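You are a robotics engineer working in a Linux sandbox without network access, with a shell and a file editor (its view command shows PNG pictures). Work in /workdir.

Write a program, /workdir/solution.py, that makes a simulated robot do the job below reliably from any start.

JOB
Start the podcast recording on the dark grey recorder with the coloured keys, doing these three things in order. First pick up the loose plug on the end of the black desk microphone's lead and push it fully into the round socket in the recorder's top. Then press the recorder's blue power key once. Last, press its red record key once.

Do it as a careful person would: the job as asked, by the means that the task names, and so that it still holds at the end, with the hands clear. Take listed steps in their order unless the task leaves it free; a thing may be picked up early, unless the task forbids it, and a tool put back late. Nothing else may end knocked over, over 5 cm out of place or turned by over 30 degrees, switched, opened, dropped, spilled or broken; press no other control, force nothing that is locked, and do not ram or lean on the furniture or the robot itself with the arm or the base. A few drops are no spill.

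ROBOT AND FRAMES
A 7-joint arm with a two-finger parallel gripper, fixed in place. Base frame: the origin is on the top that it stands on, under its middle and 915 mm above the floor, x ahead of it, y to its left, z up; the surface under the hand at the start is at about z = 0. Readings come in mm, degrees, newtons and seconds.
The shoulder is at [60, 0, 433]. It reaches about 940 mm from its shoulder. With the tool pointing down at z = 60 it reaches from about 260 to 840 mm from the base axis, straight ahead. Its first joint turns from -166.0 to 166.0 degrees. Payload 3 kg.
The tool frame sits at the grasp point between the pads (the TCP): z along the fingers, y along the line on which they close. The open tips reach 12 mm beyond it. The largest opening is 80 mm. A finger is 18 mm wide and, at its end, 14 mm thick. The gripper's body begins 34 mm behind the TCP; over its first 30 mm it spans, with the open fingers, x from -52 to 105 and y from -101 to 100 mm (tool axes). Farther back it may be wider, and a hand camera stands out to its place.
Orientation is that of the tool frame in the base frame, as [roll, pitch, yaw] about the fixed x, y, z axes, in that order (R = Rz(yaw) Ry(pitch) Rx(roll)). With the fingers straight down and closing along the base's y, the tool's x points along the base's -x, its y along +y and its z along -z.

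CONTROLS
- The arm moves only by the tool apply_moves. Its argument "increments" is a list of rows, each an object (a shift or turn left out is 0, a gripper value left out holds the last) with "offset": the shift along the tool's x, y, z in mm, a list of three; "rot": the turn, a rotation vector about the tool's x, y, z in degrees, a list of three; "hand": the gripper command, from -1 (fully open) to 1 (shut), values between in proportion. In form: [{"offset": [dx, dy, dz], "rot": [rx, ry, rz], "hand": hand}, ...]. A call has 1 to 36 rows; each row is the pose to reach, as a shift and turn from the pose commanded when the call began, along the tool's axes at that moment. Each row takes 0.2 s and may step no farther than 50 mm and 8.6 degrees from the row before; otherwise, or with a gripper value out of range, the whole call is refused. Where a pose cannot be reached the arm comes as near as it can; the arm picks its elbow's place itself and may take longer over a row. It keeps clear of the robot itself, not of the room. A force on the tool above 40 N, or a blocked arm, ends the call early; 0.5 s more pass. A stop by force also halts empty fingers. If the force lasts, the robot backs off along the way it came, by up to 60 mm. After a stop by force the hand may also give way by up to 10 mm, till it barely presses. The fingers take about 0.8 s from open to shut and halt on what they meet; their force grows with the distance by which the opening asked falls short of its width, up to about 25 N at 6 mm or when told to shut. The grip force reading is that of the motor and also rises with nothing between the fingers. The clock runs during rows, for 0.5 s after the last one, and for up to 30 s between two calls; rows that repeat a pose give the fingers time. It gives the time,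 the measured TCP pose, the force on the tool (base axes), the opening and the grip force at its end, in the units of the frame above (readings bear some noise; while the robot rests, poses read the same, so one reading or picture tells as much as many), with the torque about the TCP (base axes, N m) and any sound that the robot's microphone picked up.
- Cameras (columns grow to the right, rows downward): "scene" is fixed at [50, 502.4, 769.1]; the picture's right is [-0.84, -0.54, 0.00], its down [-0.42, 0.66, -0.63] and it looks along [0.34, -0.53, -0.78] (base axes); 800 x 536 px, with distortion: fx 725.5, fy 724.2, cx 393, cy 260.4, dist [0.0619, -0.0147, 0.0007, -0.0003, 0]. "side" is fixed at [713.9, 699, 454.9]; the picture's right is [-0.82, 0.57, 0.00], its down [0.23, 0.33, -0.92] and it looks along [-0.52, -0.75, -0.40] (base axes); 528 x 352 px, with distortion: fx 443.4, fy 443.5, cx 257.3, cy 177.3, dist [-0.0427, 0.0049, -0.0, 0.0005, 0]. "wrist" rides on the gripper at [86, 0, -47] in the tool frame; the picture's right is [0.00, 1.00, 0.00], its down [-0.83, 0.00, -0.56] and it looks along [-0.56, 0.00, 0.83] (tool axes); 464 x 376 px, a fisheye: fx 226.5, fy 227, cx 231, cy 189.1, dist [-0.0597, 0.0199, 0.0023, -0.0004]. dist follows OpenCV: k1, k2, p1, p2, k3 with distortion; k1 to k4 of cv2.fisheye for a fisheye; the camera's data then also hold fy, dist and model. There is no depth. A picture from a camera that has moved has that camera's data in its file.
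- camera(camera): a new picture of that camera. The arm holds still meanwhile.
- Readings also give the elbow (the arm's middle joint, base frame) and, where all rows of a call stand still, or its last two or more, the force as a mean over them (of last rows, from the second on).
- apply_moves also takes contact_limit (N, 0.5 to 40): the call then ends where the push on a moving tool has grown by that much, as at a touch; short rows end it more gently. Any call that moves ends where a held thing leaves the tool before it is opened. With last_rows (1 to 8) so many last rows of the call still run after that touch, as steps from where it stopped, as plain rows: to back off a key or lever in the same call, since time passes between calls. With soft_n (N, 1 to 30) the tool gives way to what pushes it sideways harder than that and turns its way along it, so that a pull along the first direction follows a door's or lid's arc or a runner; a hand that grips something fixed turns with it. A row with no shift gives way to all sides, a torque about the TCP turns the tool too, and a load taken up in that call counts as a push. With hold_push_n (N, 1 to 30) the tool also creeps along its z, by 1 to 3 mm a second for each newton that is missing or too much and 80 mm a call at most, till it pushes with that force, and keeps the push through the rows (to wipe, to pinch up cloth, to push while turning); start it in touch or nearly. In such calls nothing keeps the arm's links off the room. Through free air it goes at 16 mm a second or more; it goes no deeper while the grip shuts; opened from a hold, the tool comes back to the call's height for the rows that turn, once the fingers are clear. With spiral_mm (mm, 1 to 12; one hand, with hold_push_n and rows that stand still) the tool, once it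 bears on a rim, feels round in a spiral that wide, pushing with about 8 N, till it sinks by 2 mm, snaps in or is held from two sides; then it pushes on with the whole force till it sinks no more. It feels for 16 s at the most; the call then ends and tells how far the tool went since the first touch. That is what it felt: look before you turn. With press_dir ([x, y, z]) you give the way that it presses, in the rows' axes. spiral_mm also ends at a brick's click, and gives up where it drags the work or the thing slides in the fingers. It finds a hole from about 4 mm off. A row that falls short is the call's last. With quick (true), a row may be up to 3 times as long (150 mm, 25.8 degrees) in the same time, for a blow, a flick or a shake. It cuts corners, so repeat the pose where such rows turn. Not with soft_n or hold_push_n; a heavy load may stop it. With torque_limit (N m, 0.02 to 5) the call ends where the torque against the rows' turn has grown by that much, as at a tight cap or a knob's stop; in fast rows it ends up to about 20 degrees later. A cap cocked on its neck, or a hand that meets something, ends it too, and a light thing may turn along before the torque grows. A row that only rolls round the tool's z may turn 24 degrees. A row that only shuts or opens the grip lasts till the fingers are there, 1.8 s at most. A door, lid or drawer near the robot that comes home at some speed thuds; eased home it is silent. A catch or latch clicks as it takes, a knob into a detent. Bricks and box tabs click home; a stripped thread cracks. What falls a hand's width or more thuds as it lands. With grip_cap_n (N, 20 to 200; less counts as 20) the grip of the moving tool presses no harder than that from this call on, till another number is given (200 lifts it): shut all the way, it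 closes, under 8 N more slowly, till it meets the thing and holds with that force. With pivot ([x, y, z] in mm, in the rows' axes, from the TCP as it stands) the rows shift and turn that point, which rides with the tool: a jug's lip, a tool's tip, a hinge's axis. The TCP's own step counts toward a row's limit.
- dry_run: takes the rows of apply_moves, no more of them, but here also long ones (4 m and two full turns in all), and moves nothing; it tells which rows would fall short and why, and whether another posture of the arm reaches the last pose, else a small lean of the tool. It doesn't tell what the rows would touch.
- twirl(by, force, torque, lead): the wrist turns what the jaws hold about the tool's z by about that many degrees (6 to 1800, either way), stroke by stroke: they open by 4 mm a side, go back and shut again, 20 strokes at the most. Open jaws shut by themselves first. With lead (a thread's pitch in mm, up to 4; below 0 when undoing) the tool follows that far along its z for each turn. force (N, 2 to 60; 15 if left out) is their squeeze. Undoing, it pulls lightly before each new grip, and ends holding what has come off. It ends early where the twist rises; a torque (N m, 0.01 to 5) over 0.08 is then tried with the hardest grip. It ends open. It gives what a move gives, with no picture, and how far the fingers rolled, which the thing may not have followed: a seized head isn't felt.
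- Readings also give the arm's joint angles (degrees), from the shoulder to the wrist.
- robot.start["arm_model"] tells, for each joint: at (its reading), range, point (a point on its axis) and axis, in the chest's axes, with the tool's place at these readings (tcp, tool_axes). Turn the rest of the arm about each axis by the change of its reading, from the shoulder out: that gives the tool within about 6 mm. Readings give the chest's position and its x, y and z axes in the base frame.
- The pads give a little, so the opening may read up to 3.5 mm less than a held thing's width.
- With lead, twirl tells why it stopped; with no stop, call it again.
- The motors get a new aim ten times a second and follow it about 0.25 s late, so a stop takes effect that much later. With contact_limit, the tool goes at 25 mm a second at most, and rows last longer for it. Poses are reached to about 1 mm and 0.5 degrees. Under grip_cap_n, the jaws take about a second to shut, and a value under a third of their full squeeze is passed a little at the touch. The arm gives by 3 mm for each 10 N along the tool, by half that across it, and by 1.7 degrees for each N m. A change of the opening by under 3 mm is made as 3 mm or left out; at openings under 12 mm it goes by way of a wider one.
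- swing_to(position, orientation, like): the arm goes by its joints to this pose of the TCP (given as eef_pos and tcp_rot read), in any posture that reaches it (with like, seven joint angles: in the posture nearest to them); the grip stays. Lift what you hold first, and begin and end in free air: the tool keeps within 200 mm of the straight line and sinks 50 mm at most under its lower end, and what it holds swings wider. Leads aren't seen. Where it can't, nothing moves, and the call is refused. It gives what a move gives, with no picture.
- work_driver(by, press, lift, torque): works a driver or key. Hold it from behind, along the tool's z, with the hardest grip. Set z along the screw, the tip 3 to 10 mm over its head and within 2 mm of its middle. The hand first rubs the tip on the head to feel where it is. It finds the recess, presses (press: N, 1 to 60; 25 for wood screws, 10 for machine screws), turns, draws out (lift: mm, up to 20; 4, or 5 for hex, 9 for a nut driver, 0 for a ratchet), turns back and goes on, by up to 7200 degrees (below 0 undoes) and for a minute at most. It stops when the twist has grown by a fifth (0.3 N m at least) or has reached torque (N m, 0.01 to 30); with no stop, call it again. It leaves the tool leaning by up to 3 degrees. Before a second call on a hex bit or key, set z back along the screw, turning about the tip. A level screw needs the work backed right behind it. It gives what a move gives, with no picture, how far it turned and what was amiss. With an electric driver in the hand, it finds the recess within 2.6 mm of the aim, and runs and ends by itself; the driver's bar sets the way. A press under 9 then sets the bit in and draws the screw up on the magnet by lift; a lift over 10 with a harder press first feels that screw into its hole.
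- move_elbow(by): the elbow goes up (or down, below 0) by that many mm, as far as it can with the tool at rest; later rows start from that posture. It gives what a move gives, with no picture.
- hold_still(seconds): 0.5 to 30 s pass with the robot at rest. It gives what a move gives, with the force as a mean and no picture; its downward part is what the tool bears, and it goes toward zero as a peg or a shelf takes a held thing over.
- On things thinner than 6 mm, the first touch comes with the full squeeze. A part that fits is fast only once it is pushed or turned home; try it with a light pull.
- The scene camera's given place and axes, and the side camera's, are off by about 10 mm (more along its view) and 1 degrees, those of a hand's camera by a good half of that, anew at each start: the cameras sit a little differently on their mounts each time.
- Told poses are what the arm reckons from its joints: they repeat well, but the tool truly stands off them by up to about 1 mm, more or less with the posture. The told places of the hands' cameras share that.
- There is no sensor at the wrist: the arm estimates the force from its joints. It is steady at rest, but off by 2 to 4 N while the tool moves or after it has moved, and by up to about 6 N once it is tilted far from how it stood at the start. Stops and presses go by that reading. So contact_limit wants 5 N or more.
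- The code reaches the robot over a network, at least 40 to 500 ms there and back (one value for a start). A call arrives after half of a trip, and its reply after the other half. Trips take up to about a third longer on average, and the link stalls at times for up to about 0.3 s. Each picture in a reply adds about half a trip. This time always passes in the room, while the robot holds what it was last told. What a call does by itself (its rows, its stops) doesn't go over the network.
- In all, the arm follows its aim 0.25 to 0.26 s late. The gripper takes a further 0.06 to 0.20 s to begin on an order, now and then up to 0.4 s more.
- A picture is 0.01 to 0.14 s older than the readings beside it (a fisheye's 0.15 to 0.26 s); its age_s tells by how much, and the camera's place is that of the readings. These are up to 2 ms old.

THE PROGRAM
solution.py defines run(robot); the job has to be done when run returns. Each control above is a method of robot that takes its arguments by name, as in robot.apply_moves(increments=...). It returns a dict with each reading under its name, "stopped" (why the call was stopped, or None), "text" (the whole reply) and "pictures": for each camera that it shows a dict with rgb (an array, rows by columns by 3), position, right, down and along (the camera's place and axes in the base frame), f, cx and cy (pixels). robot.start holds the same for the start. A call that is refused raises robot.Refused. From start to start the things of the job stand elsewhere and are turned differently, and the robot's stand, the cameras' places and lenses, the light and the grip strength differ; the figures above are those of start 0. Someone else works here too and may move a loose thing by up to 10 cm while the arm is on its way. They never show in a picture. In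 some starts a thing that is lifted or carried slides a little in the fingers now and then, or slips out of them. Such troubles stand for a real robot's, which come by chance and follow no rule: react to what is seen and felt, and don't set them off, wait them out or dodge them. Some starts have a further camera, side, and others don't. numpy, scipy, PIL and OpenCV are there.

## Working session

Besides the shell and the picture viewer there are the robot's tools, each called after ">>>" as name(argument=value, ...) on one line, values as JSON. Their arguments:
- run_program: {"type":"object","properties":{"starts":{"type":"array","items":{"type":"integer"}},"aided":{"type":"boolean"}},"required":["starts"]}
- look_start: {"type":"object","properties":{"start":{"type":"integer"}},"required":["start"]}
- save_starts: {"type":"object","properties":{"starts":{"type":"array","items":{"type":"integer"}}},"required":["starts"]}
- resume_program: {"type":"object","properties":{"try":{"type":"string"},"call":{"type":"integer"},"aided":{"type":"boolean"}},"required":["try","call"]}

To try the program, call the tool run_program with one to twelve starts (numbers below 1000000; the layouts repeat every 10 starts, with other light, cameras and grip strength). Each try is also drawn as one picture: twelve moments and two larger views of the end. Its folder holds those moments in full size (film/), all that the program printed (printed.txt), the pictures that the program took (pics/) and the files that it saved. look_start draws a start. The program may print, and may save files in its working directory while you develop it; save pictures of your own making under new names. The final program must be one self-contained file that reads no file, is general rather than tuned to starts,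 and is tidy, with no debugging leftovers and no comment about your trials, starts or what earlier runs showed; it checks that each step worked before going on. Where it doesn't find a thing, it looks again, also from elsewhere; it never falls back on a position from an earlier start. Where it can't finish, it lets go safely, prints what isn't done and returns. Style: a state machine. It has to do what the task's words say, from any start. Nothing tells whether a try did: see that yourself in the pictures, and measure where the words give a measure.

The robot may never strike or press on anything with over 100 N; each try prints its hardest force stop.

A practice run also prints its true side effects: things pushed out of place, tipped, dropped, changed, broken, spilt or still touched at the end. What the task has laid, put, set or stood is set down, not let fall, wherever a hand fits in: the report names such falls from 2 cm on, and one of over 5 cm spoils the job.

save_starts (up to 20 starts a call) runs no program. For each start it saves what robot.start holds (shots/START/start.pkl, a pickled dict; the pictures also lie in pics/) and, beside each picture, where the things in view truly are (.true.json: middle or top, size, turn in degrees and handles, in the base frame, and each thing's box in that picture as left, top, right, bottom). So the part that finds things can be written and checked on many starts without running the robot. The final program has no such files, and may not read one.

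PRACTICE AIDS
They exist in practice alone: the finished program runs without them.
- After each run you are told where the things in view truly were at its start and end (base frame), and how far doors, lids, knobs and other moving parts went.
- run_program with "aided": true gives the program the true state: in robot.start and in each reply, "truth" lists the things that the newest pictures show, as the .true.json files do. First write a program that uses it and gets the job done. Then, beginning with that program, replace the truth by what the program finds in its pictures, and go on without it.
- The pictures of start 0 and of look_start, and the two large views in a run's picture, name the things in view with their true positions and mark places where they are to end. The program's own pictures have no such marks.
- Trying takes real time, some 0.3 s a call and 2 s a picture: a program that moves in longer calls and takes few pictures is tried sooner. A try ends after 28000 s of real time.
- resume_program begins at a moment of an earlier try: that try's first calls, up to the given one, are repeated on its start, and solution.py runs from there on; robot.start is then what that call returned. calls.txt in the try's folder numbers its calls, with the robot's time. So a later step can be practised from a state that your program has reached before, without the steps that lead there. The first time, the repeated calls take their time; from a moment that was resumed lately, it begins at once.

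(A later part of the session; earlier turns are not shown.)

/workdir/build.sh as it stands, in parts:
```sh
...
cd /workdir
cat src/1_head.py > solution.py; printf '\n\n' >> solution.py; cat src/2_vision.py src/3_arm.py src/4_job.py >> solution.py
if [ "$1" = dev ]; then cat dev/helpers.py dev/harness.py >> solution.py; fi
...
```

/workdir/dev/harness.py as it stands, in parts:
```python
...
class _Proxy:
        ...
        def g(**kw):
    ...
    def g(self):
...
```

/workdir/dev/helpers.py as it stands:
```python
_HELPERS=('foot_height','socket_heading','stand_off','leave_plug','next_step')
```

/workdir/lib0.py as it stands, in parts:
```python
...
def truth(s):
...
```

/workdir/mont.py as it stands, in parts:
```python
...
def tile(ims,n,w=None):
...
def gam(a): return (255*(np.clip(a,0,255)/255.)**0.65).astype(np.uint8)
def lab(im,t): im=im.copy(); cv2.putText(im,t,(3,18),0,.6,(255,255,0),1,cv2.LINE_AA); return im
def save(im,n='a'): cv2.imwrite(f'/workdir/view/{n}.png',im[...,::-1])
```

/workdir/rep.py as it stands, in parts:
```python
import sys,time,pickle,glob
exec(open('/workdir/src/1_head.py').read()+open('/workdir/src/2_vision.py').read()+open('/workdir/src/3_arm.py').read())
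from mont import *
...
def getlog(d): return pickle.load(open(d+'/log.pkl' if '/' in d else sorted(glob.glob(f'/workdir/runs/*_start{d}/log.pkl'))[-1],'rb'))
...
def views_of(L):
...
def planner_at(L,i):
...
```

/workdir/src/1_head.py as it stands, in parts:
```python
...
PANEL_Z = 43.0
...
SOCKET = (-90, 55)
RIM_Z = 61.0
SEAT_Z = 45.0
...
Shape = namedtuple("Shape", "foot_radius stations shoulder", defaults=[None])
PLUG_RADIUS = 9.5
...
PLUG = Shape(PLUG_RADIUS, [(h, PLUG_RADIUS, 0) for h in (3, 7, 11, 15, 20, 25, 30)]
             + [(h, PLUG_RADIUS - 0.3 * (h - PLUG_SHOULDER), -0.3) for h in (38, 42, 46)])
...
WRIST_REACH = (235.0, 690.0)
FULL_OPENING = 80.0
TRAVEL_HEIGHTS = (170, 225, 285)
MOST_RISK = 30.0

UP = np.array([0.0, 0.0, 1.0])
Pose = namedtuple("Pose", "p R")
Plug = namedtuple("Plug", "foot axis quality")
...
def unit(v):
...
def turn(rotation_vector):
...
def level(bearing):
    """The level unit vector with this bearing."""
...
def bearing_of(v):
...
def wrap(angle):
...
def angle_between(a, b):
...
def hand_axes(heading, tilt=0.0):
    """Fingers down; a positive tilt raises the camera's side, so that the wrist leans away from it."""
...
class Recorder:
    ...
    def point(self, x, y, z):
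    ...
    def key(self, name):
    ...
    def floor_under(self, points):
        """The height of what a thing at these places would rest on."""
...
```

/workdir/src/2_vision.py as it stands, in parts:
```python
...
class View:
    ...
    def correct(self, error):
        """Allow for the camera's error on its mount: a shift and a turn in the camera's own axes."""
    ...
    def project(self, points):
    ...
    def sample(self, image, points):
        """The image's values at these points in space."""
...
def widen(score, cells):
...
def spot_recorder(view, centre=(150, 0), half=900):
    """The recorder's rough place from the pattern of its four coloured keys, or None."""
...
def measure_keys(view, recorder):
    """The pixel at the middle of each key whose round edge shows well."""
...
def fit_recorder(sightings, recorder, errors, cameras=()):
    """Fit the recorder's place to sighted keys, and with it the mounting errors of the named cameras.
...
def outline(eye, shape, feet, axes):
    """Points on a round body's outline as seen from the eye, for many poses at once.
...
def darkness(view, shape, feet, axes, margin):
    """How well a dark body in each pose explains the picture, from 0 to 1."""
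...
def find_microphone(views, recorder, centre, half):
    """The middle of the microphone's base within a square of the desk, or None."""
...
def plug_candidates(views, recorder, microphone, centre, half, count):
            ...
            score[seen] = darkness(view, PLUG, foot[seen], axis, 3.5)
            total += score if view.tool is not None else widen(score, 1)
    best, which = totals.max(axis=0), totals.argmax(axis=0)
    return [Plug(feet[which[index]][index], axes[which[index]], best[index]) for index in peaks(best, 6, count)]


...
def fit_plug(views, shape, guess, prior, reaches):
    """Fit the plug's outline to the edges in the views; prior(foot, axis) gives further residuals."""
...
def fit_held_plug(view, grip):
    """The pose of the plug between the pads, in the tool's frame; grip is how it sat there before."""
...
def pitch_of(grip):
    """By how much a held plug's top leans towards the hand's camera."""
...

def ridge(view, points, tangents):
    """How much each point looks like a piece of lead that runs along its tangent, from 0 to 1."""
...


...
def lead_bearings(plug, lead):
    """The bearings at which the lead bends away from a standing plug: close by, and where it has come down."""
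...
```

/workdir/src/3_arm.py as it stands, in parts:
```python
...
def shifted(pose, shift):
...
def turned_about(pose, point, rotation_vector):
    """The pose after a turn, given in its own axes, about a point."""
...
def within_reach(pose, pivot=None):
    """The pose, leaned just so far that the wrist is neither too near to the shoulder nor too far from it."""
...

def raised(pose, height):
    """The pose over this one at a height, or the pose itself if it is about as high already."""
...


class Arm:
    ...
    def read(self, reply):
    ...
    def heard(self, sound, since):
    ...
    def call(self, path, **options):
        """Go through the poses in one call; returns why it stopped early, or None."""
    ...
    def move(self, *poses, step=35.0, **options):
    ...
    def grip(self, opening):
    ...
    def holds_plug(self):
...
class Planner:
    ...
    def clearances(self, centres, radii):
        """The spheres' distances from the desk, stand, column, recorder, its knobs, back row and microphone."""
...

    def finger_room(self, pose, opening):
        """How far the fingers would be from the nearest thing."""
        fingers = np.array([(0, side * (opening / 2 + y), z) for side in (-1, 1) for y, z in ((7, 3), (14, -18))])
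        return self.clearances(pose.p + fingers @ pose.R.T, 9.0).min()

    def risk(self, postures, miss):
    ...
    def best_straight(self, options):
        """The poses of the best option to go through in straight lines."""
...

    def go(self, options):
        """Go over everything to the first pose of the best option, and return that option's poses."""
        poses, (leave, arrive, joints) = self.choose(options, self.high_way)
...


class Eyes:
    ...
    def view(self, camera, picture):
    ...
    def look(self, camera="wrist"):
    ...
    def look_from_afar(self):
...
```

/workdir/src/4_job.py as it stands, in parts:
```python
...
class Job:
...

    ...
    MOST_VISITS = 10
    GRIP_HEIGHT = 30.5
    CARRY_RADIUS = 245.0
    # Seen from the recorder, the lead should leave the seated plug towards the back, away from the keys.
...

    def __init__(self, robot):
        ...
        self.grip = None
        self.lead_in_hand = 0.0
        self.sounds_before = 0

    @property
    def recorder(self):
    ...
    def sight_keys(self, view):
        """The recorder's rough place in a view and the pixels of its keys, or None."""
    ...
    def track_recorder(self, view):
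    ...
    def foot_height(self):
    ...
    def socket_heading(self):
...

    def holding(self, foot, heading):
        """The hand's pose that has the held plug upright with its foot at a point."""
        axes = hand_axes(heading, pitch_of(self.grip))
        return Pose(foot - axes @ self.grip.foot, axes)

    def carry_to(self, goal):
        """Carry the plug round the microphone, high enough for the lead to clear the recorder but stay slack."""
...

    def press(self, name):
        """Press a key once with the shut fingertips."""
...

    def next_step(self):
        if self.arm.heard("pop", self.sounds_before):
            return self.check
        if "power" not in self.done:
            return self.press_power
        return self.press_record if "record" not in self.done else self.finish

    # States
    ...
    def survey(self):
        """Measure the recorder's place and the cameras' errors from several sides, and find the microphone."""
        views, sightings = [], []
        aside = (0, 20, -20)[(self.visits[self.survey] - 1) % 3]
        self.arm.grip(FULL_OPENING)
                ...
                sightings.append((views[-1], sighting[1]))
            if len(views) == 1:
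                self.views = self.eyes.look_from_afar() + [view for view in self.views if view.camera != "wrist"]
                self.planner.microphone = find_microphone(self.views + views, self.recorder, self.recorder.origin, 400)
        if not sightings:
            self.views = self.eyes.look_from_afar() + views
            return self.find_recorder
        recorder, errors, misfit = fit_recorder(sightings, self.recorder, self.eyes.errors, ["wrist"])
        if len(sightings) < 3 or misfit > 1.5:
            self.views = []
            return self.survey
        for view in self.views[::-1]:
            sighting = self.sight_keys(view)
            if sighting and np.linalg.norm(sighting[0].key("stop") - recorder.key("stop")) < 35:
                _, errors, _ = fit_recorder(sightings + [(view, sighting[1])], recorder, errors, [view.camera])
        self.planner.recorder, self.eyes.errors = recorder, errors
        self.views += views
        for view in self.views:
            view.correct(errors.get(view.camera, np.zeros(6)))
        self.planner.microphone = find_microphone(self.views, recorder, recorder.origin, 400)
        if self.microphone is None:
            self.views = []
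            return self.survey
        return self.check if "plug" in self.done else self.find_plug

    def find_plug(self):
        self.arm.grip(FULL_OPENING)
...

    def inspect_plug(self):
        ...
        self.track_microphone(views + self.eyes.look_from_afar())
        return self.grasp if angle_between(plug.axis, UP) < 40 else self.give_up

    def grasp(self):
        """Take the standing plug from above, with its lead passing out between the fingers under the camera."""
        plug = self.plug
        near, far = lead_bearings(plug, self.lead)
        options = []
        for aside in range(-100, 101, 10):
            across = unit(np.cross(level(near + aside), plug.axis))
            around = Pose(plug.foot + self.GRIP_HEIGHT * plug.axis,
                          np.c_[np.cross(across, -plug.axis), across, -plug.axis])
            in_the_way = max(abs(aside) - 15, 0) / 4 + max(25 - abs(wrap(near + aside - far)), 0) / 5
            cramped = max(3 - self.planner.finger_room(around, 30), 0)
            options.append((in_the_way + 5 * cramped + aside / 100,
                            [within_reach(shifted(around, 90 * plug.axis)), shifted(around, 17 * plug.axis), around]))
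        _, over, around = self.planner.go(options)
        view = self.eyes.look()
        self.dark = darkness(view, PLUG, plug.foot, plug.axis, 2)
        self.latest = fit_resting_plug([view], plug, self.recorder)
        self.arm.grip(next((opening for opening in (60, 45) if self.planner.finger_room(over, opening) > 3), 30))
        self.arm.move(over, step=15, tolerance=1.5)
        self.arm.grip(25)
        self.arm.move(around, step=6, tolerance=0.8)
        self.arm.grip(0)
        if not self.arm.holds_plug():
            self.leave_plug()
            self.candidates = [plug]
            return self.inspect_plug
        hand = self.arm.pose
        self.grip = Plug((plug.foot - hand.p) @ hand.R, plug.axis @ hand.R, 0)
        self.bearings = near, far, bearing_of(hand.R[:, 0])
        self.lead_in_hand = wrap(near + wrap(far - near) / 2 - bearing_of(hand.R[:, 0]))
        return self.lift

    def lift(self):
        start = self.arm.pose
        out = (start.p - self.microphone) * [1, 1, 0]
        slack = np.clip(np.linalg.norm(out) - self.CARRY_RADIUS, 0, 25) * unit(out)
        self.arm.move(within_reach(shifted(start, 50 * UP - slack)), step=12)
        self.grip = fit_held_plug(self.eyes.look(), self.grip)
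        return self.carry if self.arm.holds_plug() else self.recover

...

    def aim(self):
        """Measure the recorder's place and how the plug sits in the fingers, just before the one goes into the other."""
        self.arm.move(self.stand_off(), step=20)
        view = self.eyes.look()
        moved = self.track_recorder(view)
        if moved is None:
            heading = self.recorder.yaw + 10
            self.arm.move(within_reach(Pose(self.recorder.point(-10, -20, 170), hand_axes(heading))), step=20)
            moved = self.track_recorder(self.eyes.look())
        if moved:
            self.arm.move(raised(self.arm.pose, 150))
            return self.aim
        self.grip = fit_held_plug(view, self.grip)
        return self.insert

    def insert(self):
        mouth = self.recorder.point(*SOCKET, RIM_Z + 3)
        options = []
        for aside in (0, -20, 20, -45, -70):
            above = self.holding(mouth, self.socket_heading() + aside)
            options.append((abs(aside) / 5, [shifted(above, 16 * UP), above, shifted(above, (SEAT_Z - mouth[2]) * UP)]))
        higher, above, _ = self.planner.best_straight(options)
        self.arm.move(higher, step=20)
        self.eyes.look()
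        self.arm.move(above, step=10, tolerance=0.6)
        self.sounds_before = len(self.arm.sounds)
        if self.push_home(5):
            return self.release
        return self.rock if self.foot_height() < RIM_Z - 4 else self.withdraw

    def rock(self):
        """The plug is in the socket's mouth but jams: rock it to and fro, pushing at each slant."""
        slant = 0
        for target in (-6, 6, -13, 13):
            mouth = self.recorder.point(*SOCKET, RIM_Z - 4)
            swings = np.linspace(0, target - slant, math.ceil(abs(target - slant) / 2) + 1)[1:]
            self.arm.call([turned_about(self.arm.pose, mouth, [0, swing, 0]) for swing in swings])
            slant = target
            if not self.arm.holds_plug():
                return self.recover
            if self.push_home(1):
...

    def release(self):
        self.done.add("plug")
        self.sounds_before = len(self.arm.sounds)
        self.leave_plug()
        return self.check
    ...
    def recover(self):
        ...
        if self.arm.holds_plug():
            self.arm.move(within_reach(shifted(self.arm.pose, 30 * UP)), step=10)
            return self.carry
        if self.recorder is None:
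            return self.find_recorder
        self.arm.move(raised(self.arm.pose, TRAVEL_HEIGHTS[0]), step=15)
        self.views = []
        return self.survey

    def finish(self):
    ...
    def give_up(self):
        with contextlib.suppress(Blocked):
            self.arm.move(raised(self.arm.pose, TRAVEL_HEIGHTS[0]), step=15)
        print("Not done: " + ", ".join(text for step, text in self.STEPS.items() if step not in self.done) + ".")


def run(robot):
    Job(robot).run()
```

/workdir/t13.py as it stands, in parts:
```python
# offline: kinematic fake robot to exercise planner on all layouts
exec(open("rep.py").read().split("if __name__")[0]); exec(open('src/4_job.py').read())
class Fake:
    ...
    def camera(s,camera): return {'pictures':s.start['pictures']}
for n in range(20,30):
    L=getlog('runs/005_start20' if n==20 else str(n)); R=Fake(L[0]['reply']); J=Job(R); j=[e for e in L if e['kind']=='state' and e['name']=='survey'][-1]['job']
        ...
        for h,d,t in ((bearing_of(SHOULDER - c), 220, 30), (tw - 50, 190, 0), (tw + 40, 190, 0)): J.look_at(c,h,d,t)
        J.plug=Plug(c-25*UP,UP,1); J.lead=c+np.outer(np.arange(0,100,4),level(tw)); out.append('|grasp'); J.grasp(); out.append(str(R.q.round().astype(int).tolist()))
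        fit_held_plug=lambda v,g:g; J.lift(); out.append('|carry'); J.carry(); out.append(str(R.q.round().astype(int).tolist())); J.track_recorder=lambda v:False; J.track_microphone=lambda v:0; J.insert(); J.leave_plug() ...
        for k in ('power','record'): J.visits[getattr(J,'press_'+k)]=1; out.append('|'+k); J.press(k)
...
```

```bash
cd /workdir && python3 - <<'E'
s=open('src/2_vision.py').read()
s=s.replace('''            total += score if view.tool is not None else widen(score, 1)
''','''            total += (score if view.tool is not None else widen(score, 1)) ** 3 - (0.05 if axis[2] else 0.12) * seen
''')
open('src/2_vision.py','w').write(s)
E
python3 t14.py 21 23 25 28 29 32 33 35 37
cat > t15.py <<'E'
exec(open("rep.py").read().split("if __name__")[0])
L=getlog('33'); i0=[i for i,e in enumerate(L) if e['kind']=='state' and e['name']=='survey'][0]; L=L[:i0+1]
V=[v for v in views_of(L) if v.state=='survey' or v.camera!='wrist']; c=np.array(V[-1].truth['microphone plug']['centre']); ims=[]
for v in V:
    o=v.project(c); im=cv2.getRectSubPix(gam(v.lens['rgb']),(81,81),(float(o[0]),float(o[1]))); ims.append(lab(cv2.resize(im,None,fx=2.5,fy=2.5),'%.2f'%darkness(v,PLUG,c-25*UP,UP,3.5)))
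save(tile(ims,8,200))
E
python3 t15.py
```

```text
21 *5.46u 0.73l 0.59uR 0.57lR | *4.51u 0.62uR 0.30l 0.22u  seen [1, 1, 1, 1, 1, 1] 3.4s
23 *2.50u 0.82l 0.61l 0.57lR | *1.55u 0.63l 0.61l 0.59lR  seen [1, 1, 1, 0, 0, 1] 3.7s
25 *2.93u 1.03u 0.65lR 0.65l | *1.98u 1.08u 0.49lR 0.47lR  seen [1, 1, 1, 0, 0, 1] 3.5s
28 *2.78u 0.74l 0.68lR 0.52l | *2.40u 0.74l 0.52l 0.46uR  seen [1, 1, 1, 0, 0, 1] 3.4s
29 *5.02uR 0.55l 0.50l 0.49l | *4.14uR 0.49l 0.47l 0.43uR  seen [1, 1, 1, 1, 1, 1] 4.1s
32 *7.20u 1.57u 1.16l 1.12u | *5.43u 1.04l 0.90l 0.88lR  seen [1, 1, 1, 1, 1, 1, 1, 1] 5.5s
33 2.00u 2.00l 2.00l 1.26l | 1.85u 1.54l 1.22l 0.81l  seen [1, 1, 1, 1, 1, 0, 0, 1] 7.0s
35 *4.74u 1.49l 1.28lR 1.05l | *2.99u 1.38l 1.12l 0.94l  seen [1, 1, 1, 1, 1, 0, 0, 1] 6.8s
37 *5.60u 2.00l 1.34l 1.02l | *3.70u 1.83u 1.54l 1.29u  seen [1, 1, 1, 1, 1, 1, 1, 1] 6.7s
```

View /workdir/view/a.png

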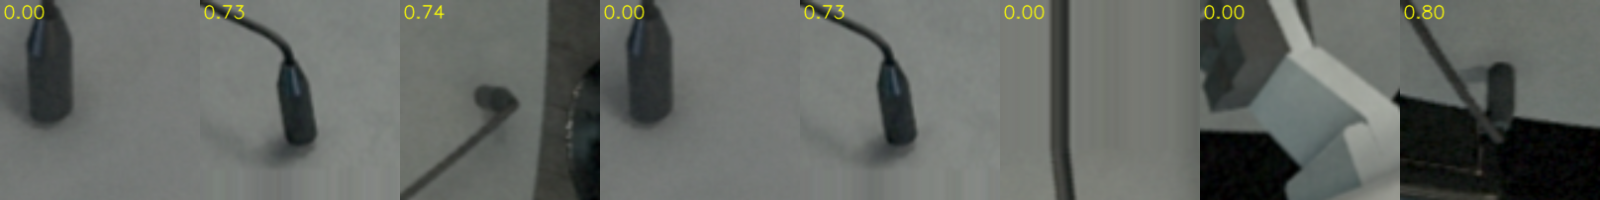

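```bash
cd /workdir && cat > t15.py <<'E'
exec(open("rep.py").read().split("if __name__")[0])
for s in sys.argv[1:]:
    L=getlog(s); i0=[i for i,e in enumerate(L) if e['kind']=='state' and e['name']=='survey'][0]; L=L[:i0+1]; P=planner_at(L,len(L)); o=[]
    for v in views_of(L):
        if v.camera=='wrist': continue
        v.correct(np.zeros(6)); g=spot_recorder(v,P.recorder.origin,350)
        o.append((v.camera,None if g is None else (int(np.linalg.norm(g.key('stop')-P.recorder.key('stop'))),len(measure_keys(v,g)))))
    print(s,list(L[-1]['job']['errors']),o)
E
python3 t15.py 21 22 23 24 25 26 27 28 29 31 32 33 34 35 37; python3 -c "
exec(open('rep.py').read().split('if __name__')[0])
V=[v for v in views_of(getlog('33')) if v.camera=='scene'][:2]; save(tile([gam(v.lens['rgb']) for v in V],2,640))"
```

```text
21 ['wrist', 'scene', 'side'] [('scene', (11, 5)), ('side', (6, 5))]
22 ['wrist', 'scene', 'side'] [('scene', (10, 5)), ('side', (19, 5))]
23 ['wrist', 'scene', 'side'] [('scene', (31, 5)), ('side', (7, 5))]
24 ['wrist', 'scene', 'side'] [('scene', (3, 5)), ('side', (12, 5))]
25 ['wrist', 'scene', 'side'] [('scene', (27, 5)), ('side', (28, 5))]
26 ['wrist', 'scene', 'side'] [('scene', (10, 5)), ('side', (4, 4))]
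27 ['wrist', 'scene', 'side'] [('scene', (9, 5)), ('side', (12, 5))]
28 ['wrist', 'scene', 'side'] [('scene', (11, 5)), ('side', (15, 5))]
29 ['wrist', 'scene', 'side'] [('scene', (28, 5)), ('side', (1, 5))]
31 ['wrist', 'side', 'scene'] [('scene', (24, 5)), ('side', (10, 4)), ('scene', (24, 5)), ('side', (10, 4))]
32 ['wrist', 'scene', 'side'] [('scene', (13, 5)), ('side', (39, 5)), ('scene', (12, 5)), ('side', (39, 5))]
33 ['wrist', 'side'] [('scene', (44, 4)), ('side', (11, 5)), ('scene', (44, 5)), ('side', (11, 5))]
34 ['wrist', 'side', 'scene'] [('scene', (8, 5)), ('side', (22, 5)), ('scene', (8, 5)), ('side', (22, 4))]
35 ['wrist', 'side', 'scene'] [('scene', (34, 5)), ('side', (9, 5)), ('scene', (32, 5)), ('side', (10, 5))]
37 ['wrist', 'side'] [('scene', (44, 5)), ('side', (7, 5)), ('scene', (44, 5)), ('side', (7, 5))]
```

View /workdir/view/a.png

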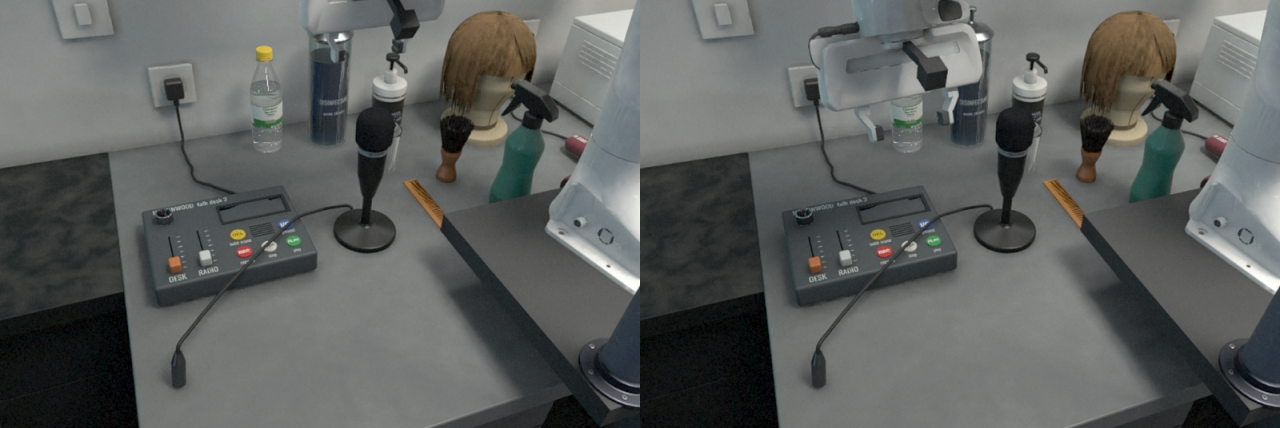

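```bash
cd /workdir && cat > t16.py <<'E'
exec(open("rep.py").read().split("if __name__")[0])
SE=Shape(PLUG_RADIUS,[s for s in PLUG.stations if s[0]>18]); ims=[]
def meas(v,rec):
    f=rec.point(*SOCKET,SEAT_Z); P,N,S,ex=outline(v.p,SE,f,UP); n=2*len(SE.stations)
    c=(v.sample(v.shade,P+2.5*N)-v.sample(v.shade,P-2.5*N))[:n]
    d=np.array([rec.point(*SOCKET,RIM_Z-2)+r*level(b) for r in (0,2,4,6,8) for b in range(0,360,30)]); g=v.sample(v.shade,d)
    pan=np.median(v.sample(v.shade,rec.point(*SOCKET,PANEL_Z)+28*level(np.arange(0,360,20.))))
    fit=fit_plug([v],SE,Plug(f,UP,0),lambda a,b:np.r_[(a-f)/1.5,(b-UP)/.1],(3,2,1.5))
    o=v.project(f+25*UP); ims.append(cv2.resize(cv2.getRectSubPix(gam(v.lens['rgb']),(71,71),(float(o[0]),float(o[1]))),None,fx=2,fy=2))
    return 'c%.2f max%.2f sd%.2f q%.2f'%(np.median(c),np.percentile(g,95)-pan,g.std(),fit.quality)
for s in sys.argv[1:]:
    L=getlog(s); V=[v for v in views_of(L) if v.camera=='wrist']; P=planner_at(L,len(L))
    print(s,'seated',meas([v for v in V if v.state.startswith('check')][0],P.recorder),'| empty',meas([v for v in V if v.state=='survey'][1],P.recorder))
save(tile(ims,10,142))
E
python3 t16.py 23 24 26 28 29 31 32 33 34 35 37
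```

```text
23 seated c0.90 max-0.87 sd0.18 q0.81 | empty c-0.00 max-0.08 sd0.23 q0.69
24 seated c0.71 max-0.70 sd0.26 q0.81 | empty c0.01 max-0.31 sd0.24 q0.67
26 seated c0.34 max-0.60 sd0.21 q0.76 | empty c0.01 max-0.19 sd0.30 q0.52
28 seated c0.88 max-0.84 sd0.20 q0.86 | empty c0.00 max-0.21 sd0.23 q0.62
29 seated c0.72 max-0.73 sd0.18 q0.76 | empty c0.00 max-0.08 sd0.28 q0.67
31 seated c0.82 max-0.73 sd0.19 q0.90 | empty c-0.00 max-0.13 sd0.26 q0.62
32 seated c0.90 max-0.98 sd0.12 q0.86 | empty c0.01 max-0.32 sd0.26 q0.67
33 seated c0.93 max-0.37 sd0.25 q0.86 | empty c0.02 max-0.08 sd0.30 q0.62
34 seated c0.08 max-0.65 sd0.15 q0.90 | empty c0.02 max-0.06 sd0.29 q0.67
35 seated c1.08 max-0.74 sd0.20 q0.86 | empty c-0.00 max-0.23 sd0.19 q0.52
37 seated c0.93 max-0.84 sd0.22 q0.90 | empty c0.04 max-0.23 sd0.32 q0.48
```

View /workdir/view/a.png

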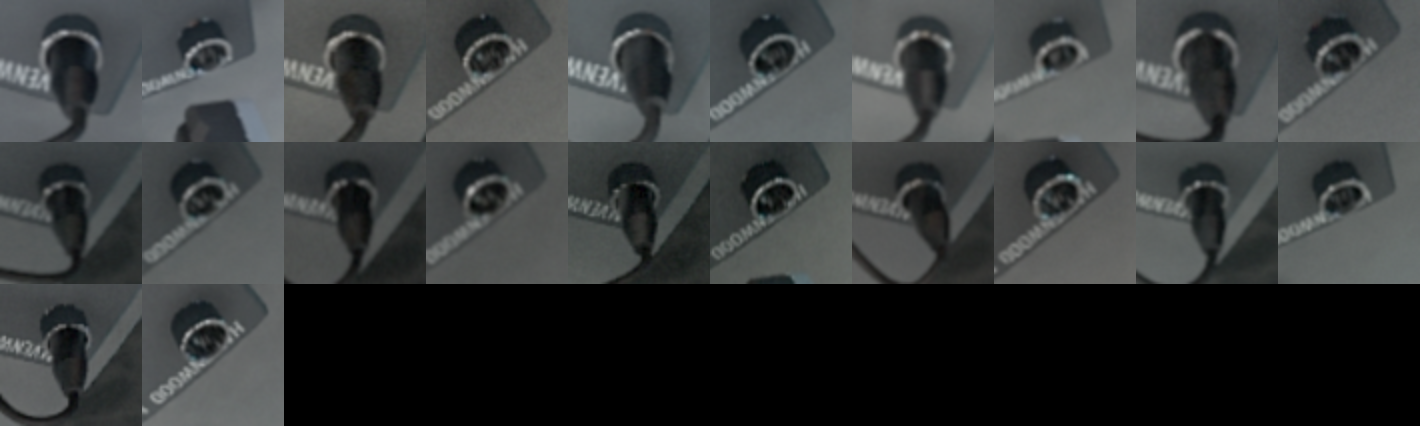

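```bash
cd /workdir && python3 - <<'E'
s=open('src/2_vision.py').read()
s=s.replace('''            total += (score if view.tool is not None else widen(score, 1)) ** 3 - (0.05 if axis[2] else 0.12) * seen
''','''            evidence = (score if view.tool is not None else widen(score, 1)) ** 3 - (0.05 if axis[2] else 0.12) * seen
            total += evidence / (1 if view.tool is not None else sum(other.camera == view.camera for other in views))
''')
s=s.replace('''def ridge(view''','''def socket_filled(view, recorder):
    """Whether a dark body in the socket hides the far side of its bright rim."""
    mouth = recorder.point(*SOCKET, RIM_Z)
    spokes = level(bearing_of(mouth - view.p) + np.arange(-12, 13, 6.0))
    far_rim = view.sample(view.shade, mouth + spokes[:, None] * np.arange(7, 15.1, 1)[:, None]).max(axis=1)
    panel = view.sample(view.shade, recorder.point(*SOCKET, PANEL_Z) + 30 * level(np.arange(0, 360, 20.0)))
    return np.median(far_rim) - np.median(panel)


def ridge(view''')
open('src/2_vision.py','w').write(s)
E
cat > t16.py <<'E'
exec(open("rep.py").read().split("if __name__")[0])
for s in sys.argv[1:]:
    L=getlog(s); V=[v for v in views_of(L) if v.camera=='wrist']; P=planner_at(L,len(L))
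    print(s,'%.2f %.2f'%(socket_filled([v for v in V if v.state.startswith('check')][0],P.recorder),socket_filled([v for v in V if v.state=='survey'][1],P.recorder)),end=' | ')
E
python3 t16.py 23 24 26 28 29 31 32 33 34 35 37
```

```text
23 -0.78 0.46 | 24 -0.97 0.19 | 26 -0.89 0.24 | 28 -0.66 0.29 | 29 -0.79 0.26 | 31 -0.62 0.21 | 32 -0.64 0.11 | 33 -0.28 0.33 | 34 -0.67 0.30 | 35 -0.70 0.35 | 37 -0.77 0.18 | 
```

```bash
cd /workdir && python3 - <<'E'
s=open('src/2_vision.py').read()
s=s.replace("return np.median(far_rim) - np.median(panel)","return np.median(far_rim) < np.median(panel) - 0.05")
open('src/2_vision.py','w').write(s)

s=open('src/3_arm.py').read()
s=s.replace('''    def finger_room(self, pose, opening):
        """How far the fingers would be from the nearest thing."""
        fingers = np.array([(0, side * (opening / 2 + y), z) for side in (-1, 1) for y, z in ((7, 3), (14, -18))])
        return self.clearances(pose.p + fingers @ pose.R.T, 9.0).min()
''','''    def room_for(self, pose, opening):
        """How far the hand, with its fingers this far apart, would be from the nearest thing."""
        fingers = [(0, side * (opening / 2 + y), z, 8) for side in (-1, 1) for y, z in ((7, 4), (13, -18))]
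        spheres = np.r_[fingers, self.linkage.HAND]
        return self.clearances(pose.p + spheres[:, :3] @ pose.R.T, spheres[:, 3]).min()
''')
s=s.replace('''    def go(self, options):
''','''    def go_straight(self, options):
        """Go straight to the first pose of the best option if that is possible, else over everything."""
        try:
            poses = self.best_straight(options)
        except NoWay:
            return self.go(options)
        self.arm.move(poses[0], step=20)
        return poses

    def go(self, options):
''')
s=s.replace('''def raised(pose, height):''','''def grasp_pose(plug, toward, pitch, floor):
    """The hand's pose with the plug between its pads, or None if there is no such pose.

    With no pitch the fingers point along the plug and the camera is on its side toward; with some, the wrist
    leans away from that side. The fingertips stay clear of the floor now and of the socket's rim later.
    """
    across = np.cross(toward, plug.axis)
    if np.linalg.norm(across) < 0.5:
        return None
    across = unit(across)
    axes = np.c_[np.cross(across, -plug.axis), across, -plug.axis] @ turn([0, pitch, 0])
    if axes[2, 2] > -0.7:
        return None
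    crossing = plug.foot + GRIP_HEIGHT * plug.axis
    lowest_tip = crossing[2] + 12 * axes[2, 2] - 9 * abs(axes[2, 0])
    return Pose(crossing + max(floor + 2 - lowest_tip, 0) * axes[:, 2] / axes[2, 2], axes)


def raised(pose, height):''')
open('src/3_arm.py','w').write(s)

s=open('src/1_head.py').read()
s=s.replace("FULL_OPENING = 80.0\n","FULL_OPENING = 80.0\nGRIP_HEIGHT = 33.0\n")
open('src/1_head.py','w').write(s)

s=open('src/4_job.py').read()
s=s.replace("    GRIP_HEIGHT = 30.5\n","")
s=s.replace("        self.lead_in_hand = 0.0\n","        self.lead_in_hand = 0.0\n        self.picked_at = None\n        self.misses = 0\n")
s=s.replace('''    def holding(self, foot, heading):
        """The hand's pose that has the held plug upright with its foot at a point."""
        axes = hand_axes(heading, pitch_of(self.grip))
        return Pose(foot - axes @ self.grip.foot, axes)

''','')
a=s.index("            if len(views) == 1:"); b=s.index("    def find_plug(self):")
s=s[:a]+'''            if len(views) == 1:
                afar = self.eyes.look_from_afar()
                self.planner.microphone = find_microphone(afar + views, self.recorder, self.recorder.origin, 400)
        afar += self.eyes.look_from_afar()
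        self.views = afar + views
        if not sightings:
            return self.find_recorder
        recorder, errors, misfit = fit_recorder(sightings, self.recorder, self.eyes.errors, ["wrist"])
        if len(sightings) < 3 or misfit > 1.5:
            return self.survey
        for view in afar:
            sighting = self.sight_keys(view)
            if sighting:
                _, errors, _ = fit_recorder(sightings + [(view, sighting[1])], recorder, errors, [view.camera])
        self.planner.recorder, self.eyes.errors = recorder, errors
        for view in self.views:
            view.correct(errors.get(view.camera, np.zeros(6)))
        self.planner.microphone = find_microphone(self.views, recorder, recorder.origin, 400)
        if self.microphone is None:
            return self.survey
        return self.check if "plug" in self.done else self.find_plug

'''+s[b:]
s=s.replace("views, sightings = [], []\n        aside","views, afar, sightings = [], [], []\n        aside")
s=s.replace("        return self.grasp if angle_between(plug.axis, UP) < 40 else self.give_up\n","        return self.grasp\n")
a=s.index("    def grasp(self):"); b=s.index("    def lift(self):")
s=s[:a]+'''    def grasp(self):
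        """Take the plug so that the hand clears the bend of its lead, and the lead doesn't hide it from the camera."""
        plug, floor = self.plug, self.recorder.floor_under(self.plug.foot)
        near, far = lead_bearings(plug, self.lead)
        standing = plug.axis[2] > 0.7
        ways = [(pitch / 5, -UP, pitch) for pitch in (15, 30, 45, 55, 62, 68, 75, 82, 90)]
        for aside, pitch in itertools.product(range(-110, 111, 10) if standing else (), (15, 25, 5, 35)):
            low, high = sorted([-aside, wrap(far - near) - aside])
            in_the_way = max(abs(aside) - 25, 0) / 4 + max(20 - max(low, -high), 0) / 5
            ways.append((in_the_way + abs(pitch - 15) / 5, level(near + aside), pitch))
        approach = plug.axis if standing else UP
        options = []
        for drawback, toward, pitch in ways:
            around = grasp_pose(plug, toward, pitch, floor)
            if around is not None and self.planner.room_for(around, 28) > 0:
                options.append((drawback, [within_reach(shifted(around, 90 * approach)),
                                           shifted(around, 15 * approach), around]))
        _, over, around = self.planner.go(options)
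        self.dark = darkness(self.eyes.look(), PLUG, plug.foot, plug.axis, 2)
        self.candidates = [plug]
        if self.dark < 0.25:
            return self.inspect_plug
        widths = (60, 45) if standing else (40,)
        self.arm.grip(next((width for width in widths if self.planner.room_for(over, width) > 3), 28))
        self.arm.move(over, step=15, tolerance=1.2)
        self.arm.grip(26)
        self.arm.move(around, step=5)
        self.arm.grip(0)
        if not self.arm.holds_plug():
            self.leave_plug()
            return self.inspect_plug
        self.picked_at, self.misses = self.arm.pose, 0
        self.grip = Plug((plug.foot - self.picked_at.p) @ self.picked_at.R, plug.axis @ self.picked_at.R, 0)
        bend = (self.lead[-6] - plug.foot) @ self.picked_at.R @ turn([0, -pitch_of(self.grip), 0])
        self.lead_in_hand = -bearing_of(bend)
        self.bearings = near, far, bearing_of(self.picked_at.R[:, 0])
        return self.lift

'''+s[b:]
a=s.index("    def aim(self):"); b=s.index("    def release(self):")
s=s[:a]+'''    def aim(self):
        """Measure the recorder's place and how the plug sits in the fingers, just before the one goes into the other."""
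        self.planner.go_straight([(0, [self.stand_off()])])
        view = self.eyes.look()
        moved = self.track_recorder(view)
        if moved is None:
            self.arm.move(within_reach(Pose(self.recorder.point(-10, -20, 170), hand_axes(self.recorder.yaw + 10))))
            moved = self.track_recorder(self.eyes.look())
        if moved is None:
            return self.set_down
        if moved:
            self.arm.move(raised(self.arm.pose, 150))
            return self.aim
        self.grip = fit_held_plug(view, self.grip)
        return self.insert

    def insert(self):
        options = []
        for aside, slant in itertools.product((0, -20, 20, -45, 40, 60, -70, 80, 100), (0, -4, -8)):
            axes = hand_axes(self.socket_heading() + aside, pitch_of(self.grip) + slant)
            seated = Pose(self.recorder.point(*SOCKET, SEAT_Z) - axes @ self.grip.foot, axes)
            options.append((abs(aside) / 5 - slant, [shifted(seated, rise * UP) for rise in (38, 20, 0)]))
        try:
            _, above, _ = self.planner.go_straight(options)
        except NoWay:
            return self.set_down
        self.eyes.look()
        self.arm.move(above, step=9, tolerance=0.8)
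        self.sounds_before = len(self.arm.sounds)
        if self.push_home(5 if self.misses == 0 else 8):
            return self.release
        if not self.arm.holds_plug():
            return self.recover
        return self.rock if self.foot_height() < RIM_Z - 4 else self.withdraw

    def rock(self):
        """The plug is in the socket's mouth but jams: rock it, pushing at each slant, and go on where it gives."""
        slant, targets = 0, [-6, 6, -12, 12]
        for _ in range(5):
            target, height = targets.pop(0), self.foot_height()
            mouth = self.recorder.point(*SOCKET, RIM_Z - 4)
            swings = np.linspace(0, target - slant, math.ceil(abs(target - slant) / 2) + 1)[1:]
            self.arm.call([turned_about(self.arm.pose, mouth, [0, swing, 0]) for swing in swings])
            slant = target
            if self.push_home(1):
                return self.release
            if not self.arm.holds_plug():
                return self.recover
            if self.foot_height() < height - 1.5 and abs(slant) < 15:
                targets = [slant + math.copysign(6, slant)] + [other for other in targets if other * slant < 0]
            if not targets:
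                break
        return self.withdraw

    def withdraw(self):
        self.misses += 1
        self.arm.move(shifted(self.arm.pose, (RIM_Z + 22 - self.foot_height()) * UP), step=8)
        if not self.arm.holds_plug():
            return self.recover
        return self.aim if self.misses < 3 else self.set_down

    def set_down(self):
        """Put the plug back where it was, to take it anew."""
        self.put_back()
        self.candidates, self.views = [], []
        return self.survey

'''+s[b:]
s=s.replace('''    def press(self, name):''','''    def put_back(self):
        with contextlib.suppress(Blocked):
            self.arm.move(raised(self.arm.pose, 140), step=20)
            self.carry_to(within_reach(shifted(self.picked_at, 50 * UP)))
            self.arm.move(shifted(self.picked_at, 15 * UP), step=10)
        drop = self.foot_height() - self.recorder.floor_under(self.arm.pose.p) + 5
        self.arm.call([shifted(self.arm.pose, -share * drop * UP) for share in np.linspace(0, 1, 21)[1:]],
                      contact_limit=7)
        self.leave_plug()

    def press(self, name):''')
s=s.replace('''        if self.arm.heard("pop", self.sounds_before):
            self.done.discard("plug")
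            self.views = []
            return self.find_plug
        return self.next_step()
''','''        self.misses = 0 if socket_filled(view, self.recorder) else self.misses + 1
        if self.arm.heard("pop", self.sounds_before) or self.misses == 2:
            self.done.discard("plug")
            self.views = []
            return self.find_plug
        return self.check if self.misses else self.next_step()
''')
s=s.replace('''        self.done.add("plug")
        self.sounds_before = len(self.arm.sounds)
''','''        self.done.add("plug")
        self.sounds_before, self.misses = len(self.arm.sounds), 0
''')
s=s.replace('''            self.arm.move(within_reach(shifted(self.arm.pose, 30 * UP)), step=10)
            return self.carry
''','''            self.arm.move(within_reach(shifted(self.arm.pose, 30 * UP)), step=10)
            return self.carry if self.visits[self.recover] % 2 else self.set_down
''')
s=s.replace('''        self.arm.move(raised(self.arm.pose, TRAVEL_HEIGHTS[0]), step=15)
        self.views = []
        return self.survey
''','''        self.arm.move(raised(self.arm.pose, TRAVEL_HEIGHTS[0]), step=15)
        return self.survey
''')
s=s.replace('''        with contextlib.suppress(Blocked):
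            self.arm.move(raised(self.arm.pose, TRAVEL_HEIGHTS[0]), step=15)
        print("Not''','''        with contextlib.suppress(Blocked):
            if self.arm.holds_plug():
                self.put_back()
        with contextlib.suppress(Blocked):
            self.arm.move(raised(self.arm.pose, TRAVEL_HEIGHTS[0]), step=15)
        print("Not''')
open('src/4_job.py','w').write(s)
E
echo "_HELPERS=('foot_height','socket_heading','stand_off','leave_plug','next_step','put_back')" > dev/helpers.py
python3 - <<'E'
s=open('/workdir/t13.py').read()
s=s.replace("for n in range(20,30):","darkness=lambda *a:1; socket_filled=lambda *a:True\nfor n in map(int,sys.argv[1:]):")
s=s.replace("J.plug=Plug(c-25*UP,UP,1); J.lead=c+np.outer(np.arange(0,100,4),level(tw));","jj=[e['job'] for e in L if e['kind']=='state' and e['name']=='grasp']; J.plug,J.lead=(Plug(*jj[0]['plug']),jj[0]['lead']) if jj and 'lead' in jj[0] else (Plug(c-25*UP,UP,1),c+np.outer(np.arange(0,100,4),level(tw)));")
s=s.replace("J.grasp(); out.append(str(R.q.round().astype(int).tolist()))","J.grasp(); out.append('pitch%.0f lih%.0f n%.0f f%.0f h%.0f'%(pitch_of(J.grip),J.lead_in_hand,*J.bearings))")
s=s.replace("J.carry(); out.append(str(R.q.round().astype(int).tolist()));","J.carry(); out.append('|ins');")
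open('/workdir/t13.py','w').write(s)
E
python3 t13.py 31 32 33 34 35 37 20 26 28 29| grep -v "^The micro" | sed 's/.*|grasp//'; ./build.sh dev
```

```text
 0/0 pitch15 lih48 n-130 f-98 h-149 |carry 0/0 |ins 0/0 |check 0/0 |power 2/0 |record 0/0 0/0
 7/0 pitch15 lih-4 n40 f3 h10 |carry 0/0 |ins 0/0 |check 0/0 |power 2/0 |record 0/0 0/0
 0/0 pitch15 lih31 n-54 f-45 h-74 |carry 0/0 |ins 0/0 |check 0/0 |power 4/0 |record 0/0 0/0
 2/0 pitch5 lih-60 n32 f-16 h52 |carry 5/0 |ins 0/0 |check 0/0 |power 2/0 |record 0/0 0/0
 0/0 pitch15 lih-46 n-19 f-46 h-0 |carry 5/0 |ins 0/0 |check 0/0 |power 2/0 |record 0/0 0/0
 2/0 pitch25 lih43 n-142 f-113 h-162 |carry 0/0 |ins 0/0 |check 0/0 |power 0/0 |record 0/0 0/0
 0/0 pitch15 lih-20 n-90 f-90 h-70 |carry 5/0 |ins 0/0 |check 0/0 |power 2/0 |record 0/0 0/0
 0/0 pitch15 lih-20 n-105 f-105 h-85 |carry 5/0 |ins 0/0 |check 0/0 |power 4/0 |record 0/0 0/0
 0/0 pitch15 lih20 n-69 f-69 h-89 |carry 0/0 |ins 0/0 |check 0/0 |power 5/0 |record 0/0 0/0
 0/0 pitch15 lih20 n-137 f-137 h-157 |carry 0/0 |ins 0/0 |check 0/0 |power 4/0 |record 0/0 0/0
```

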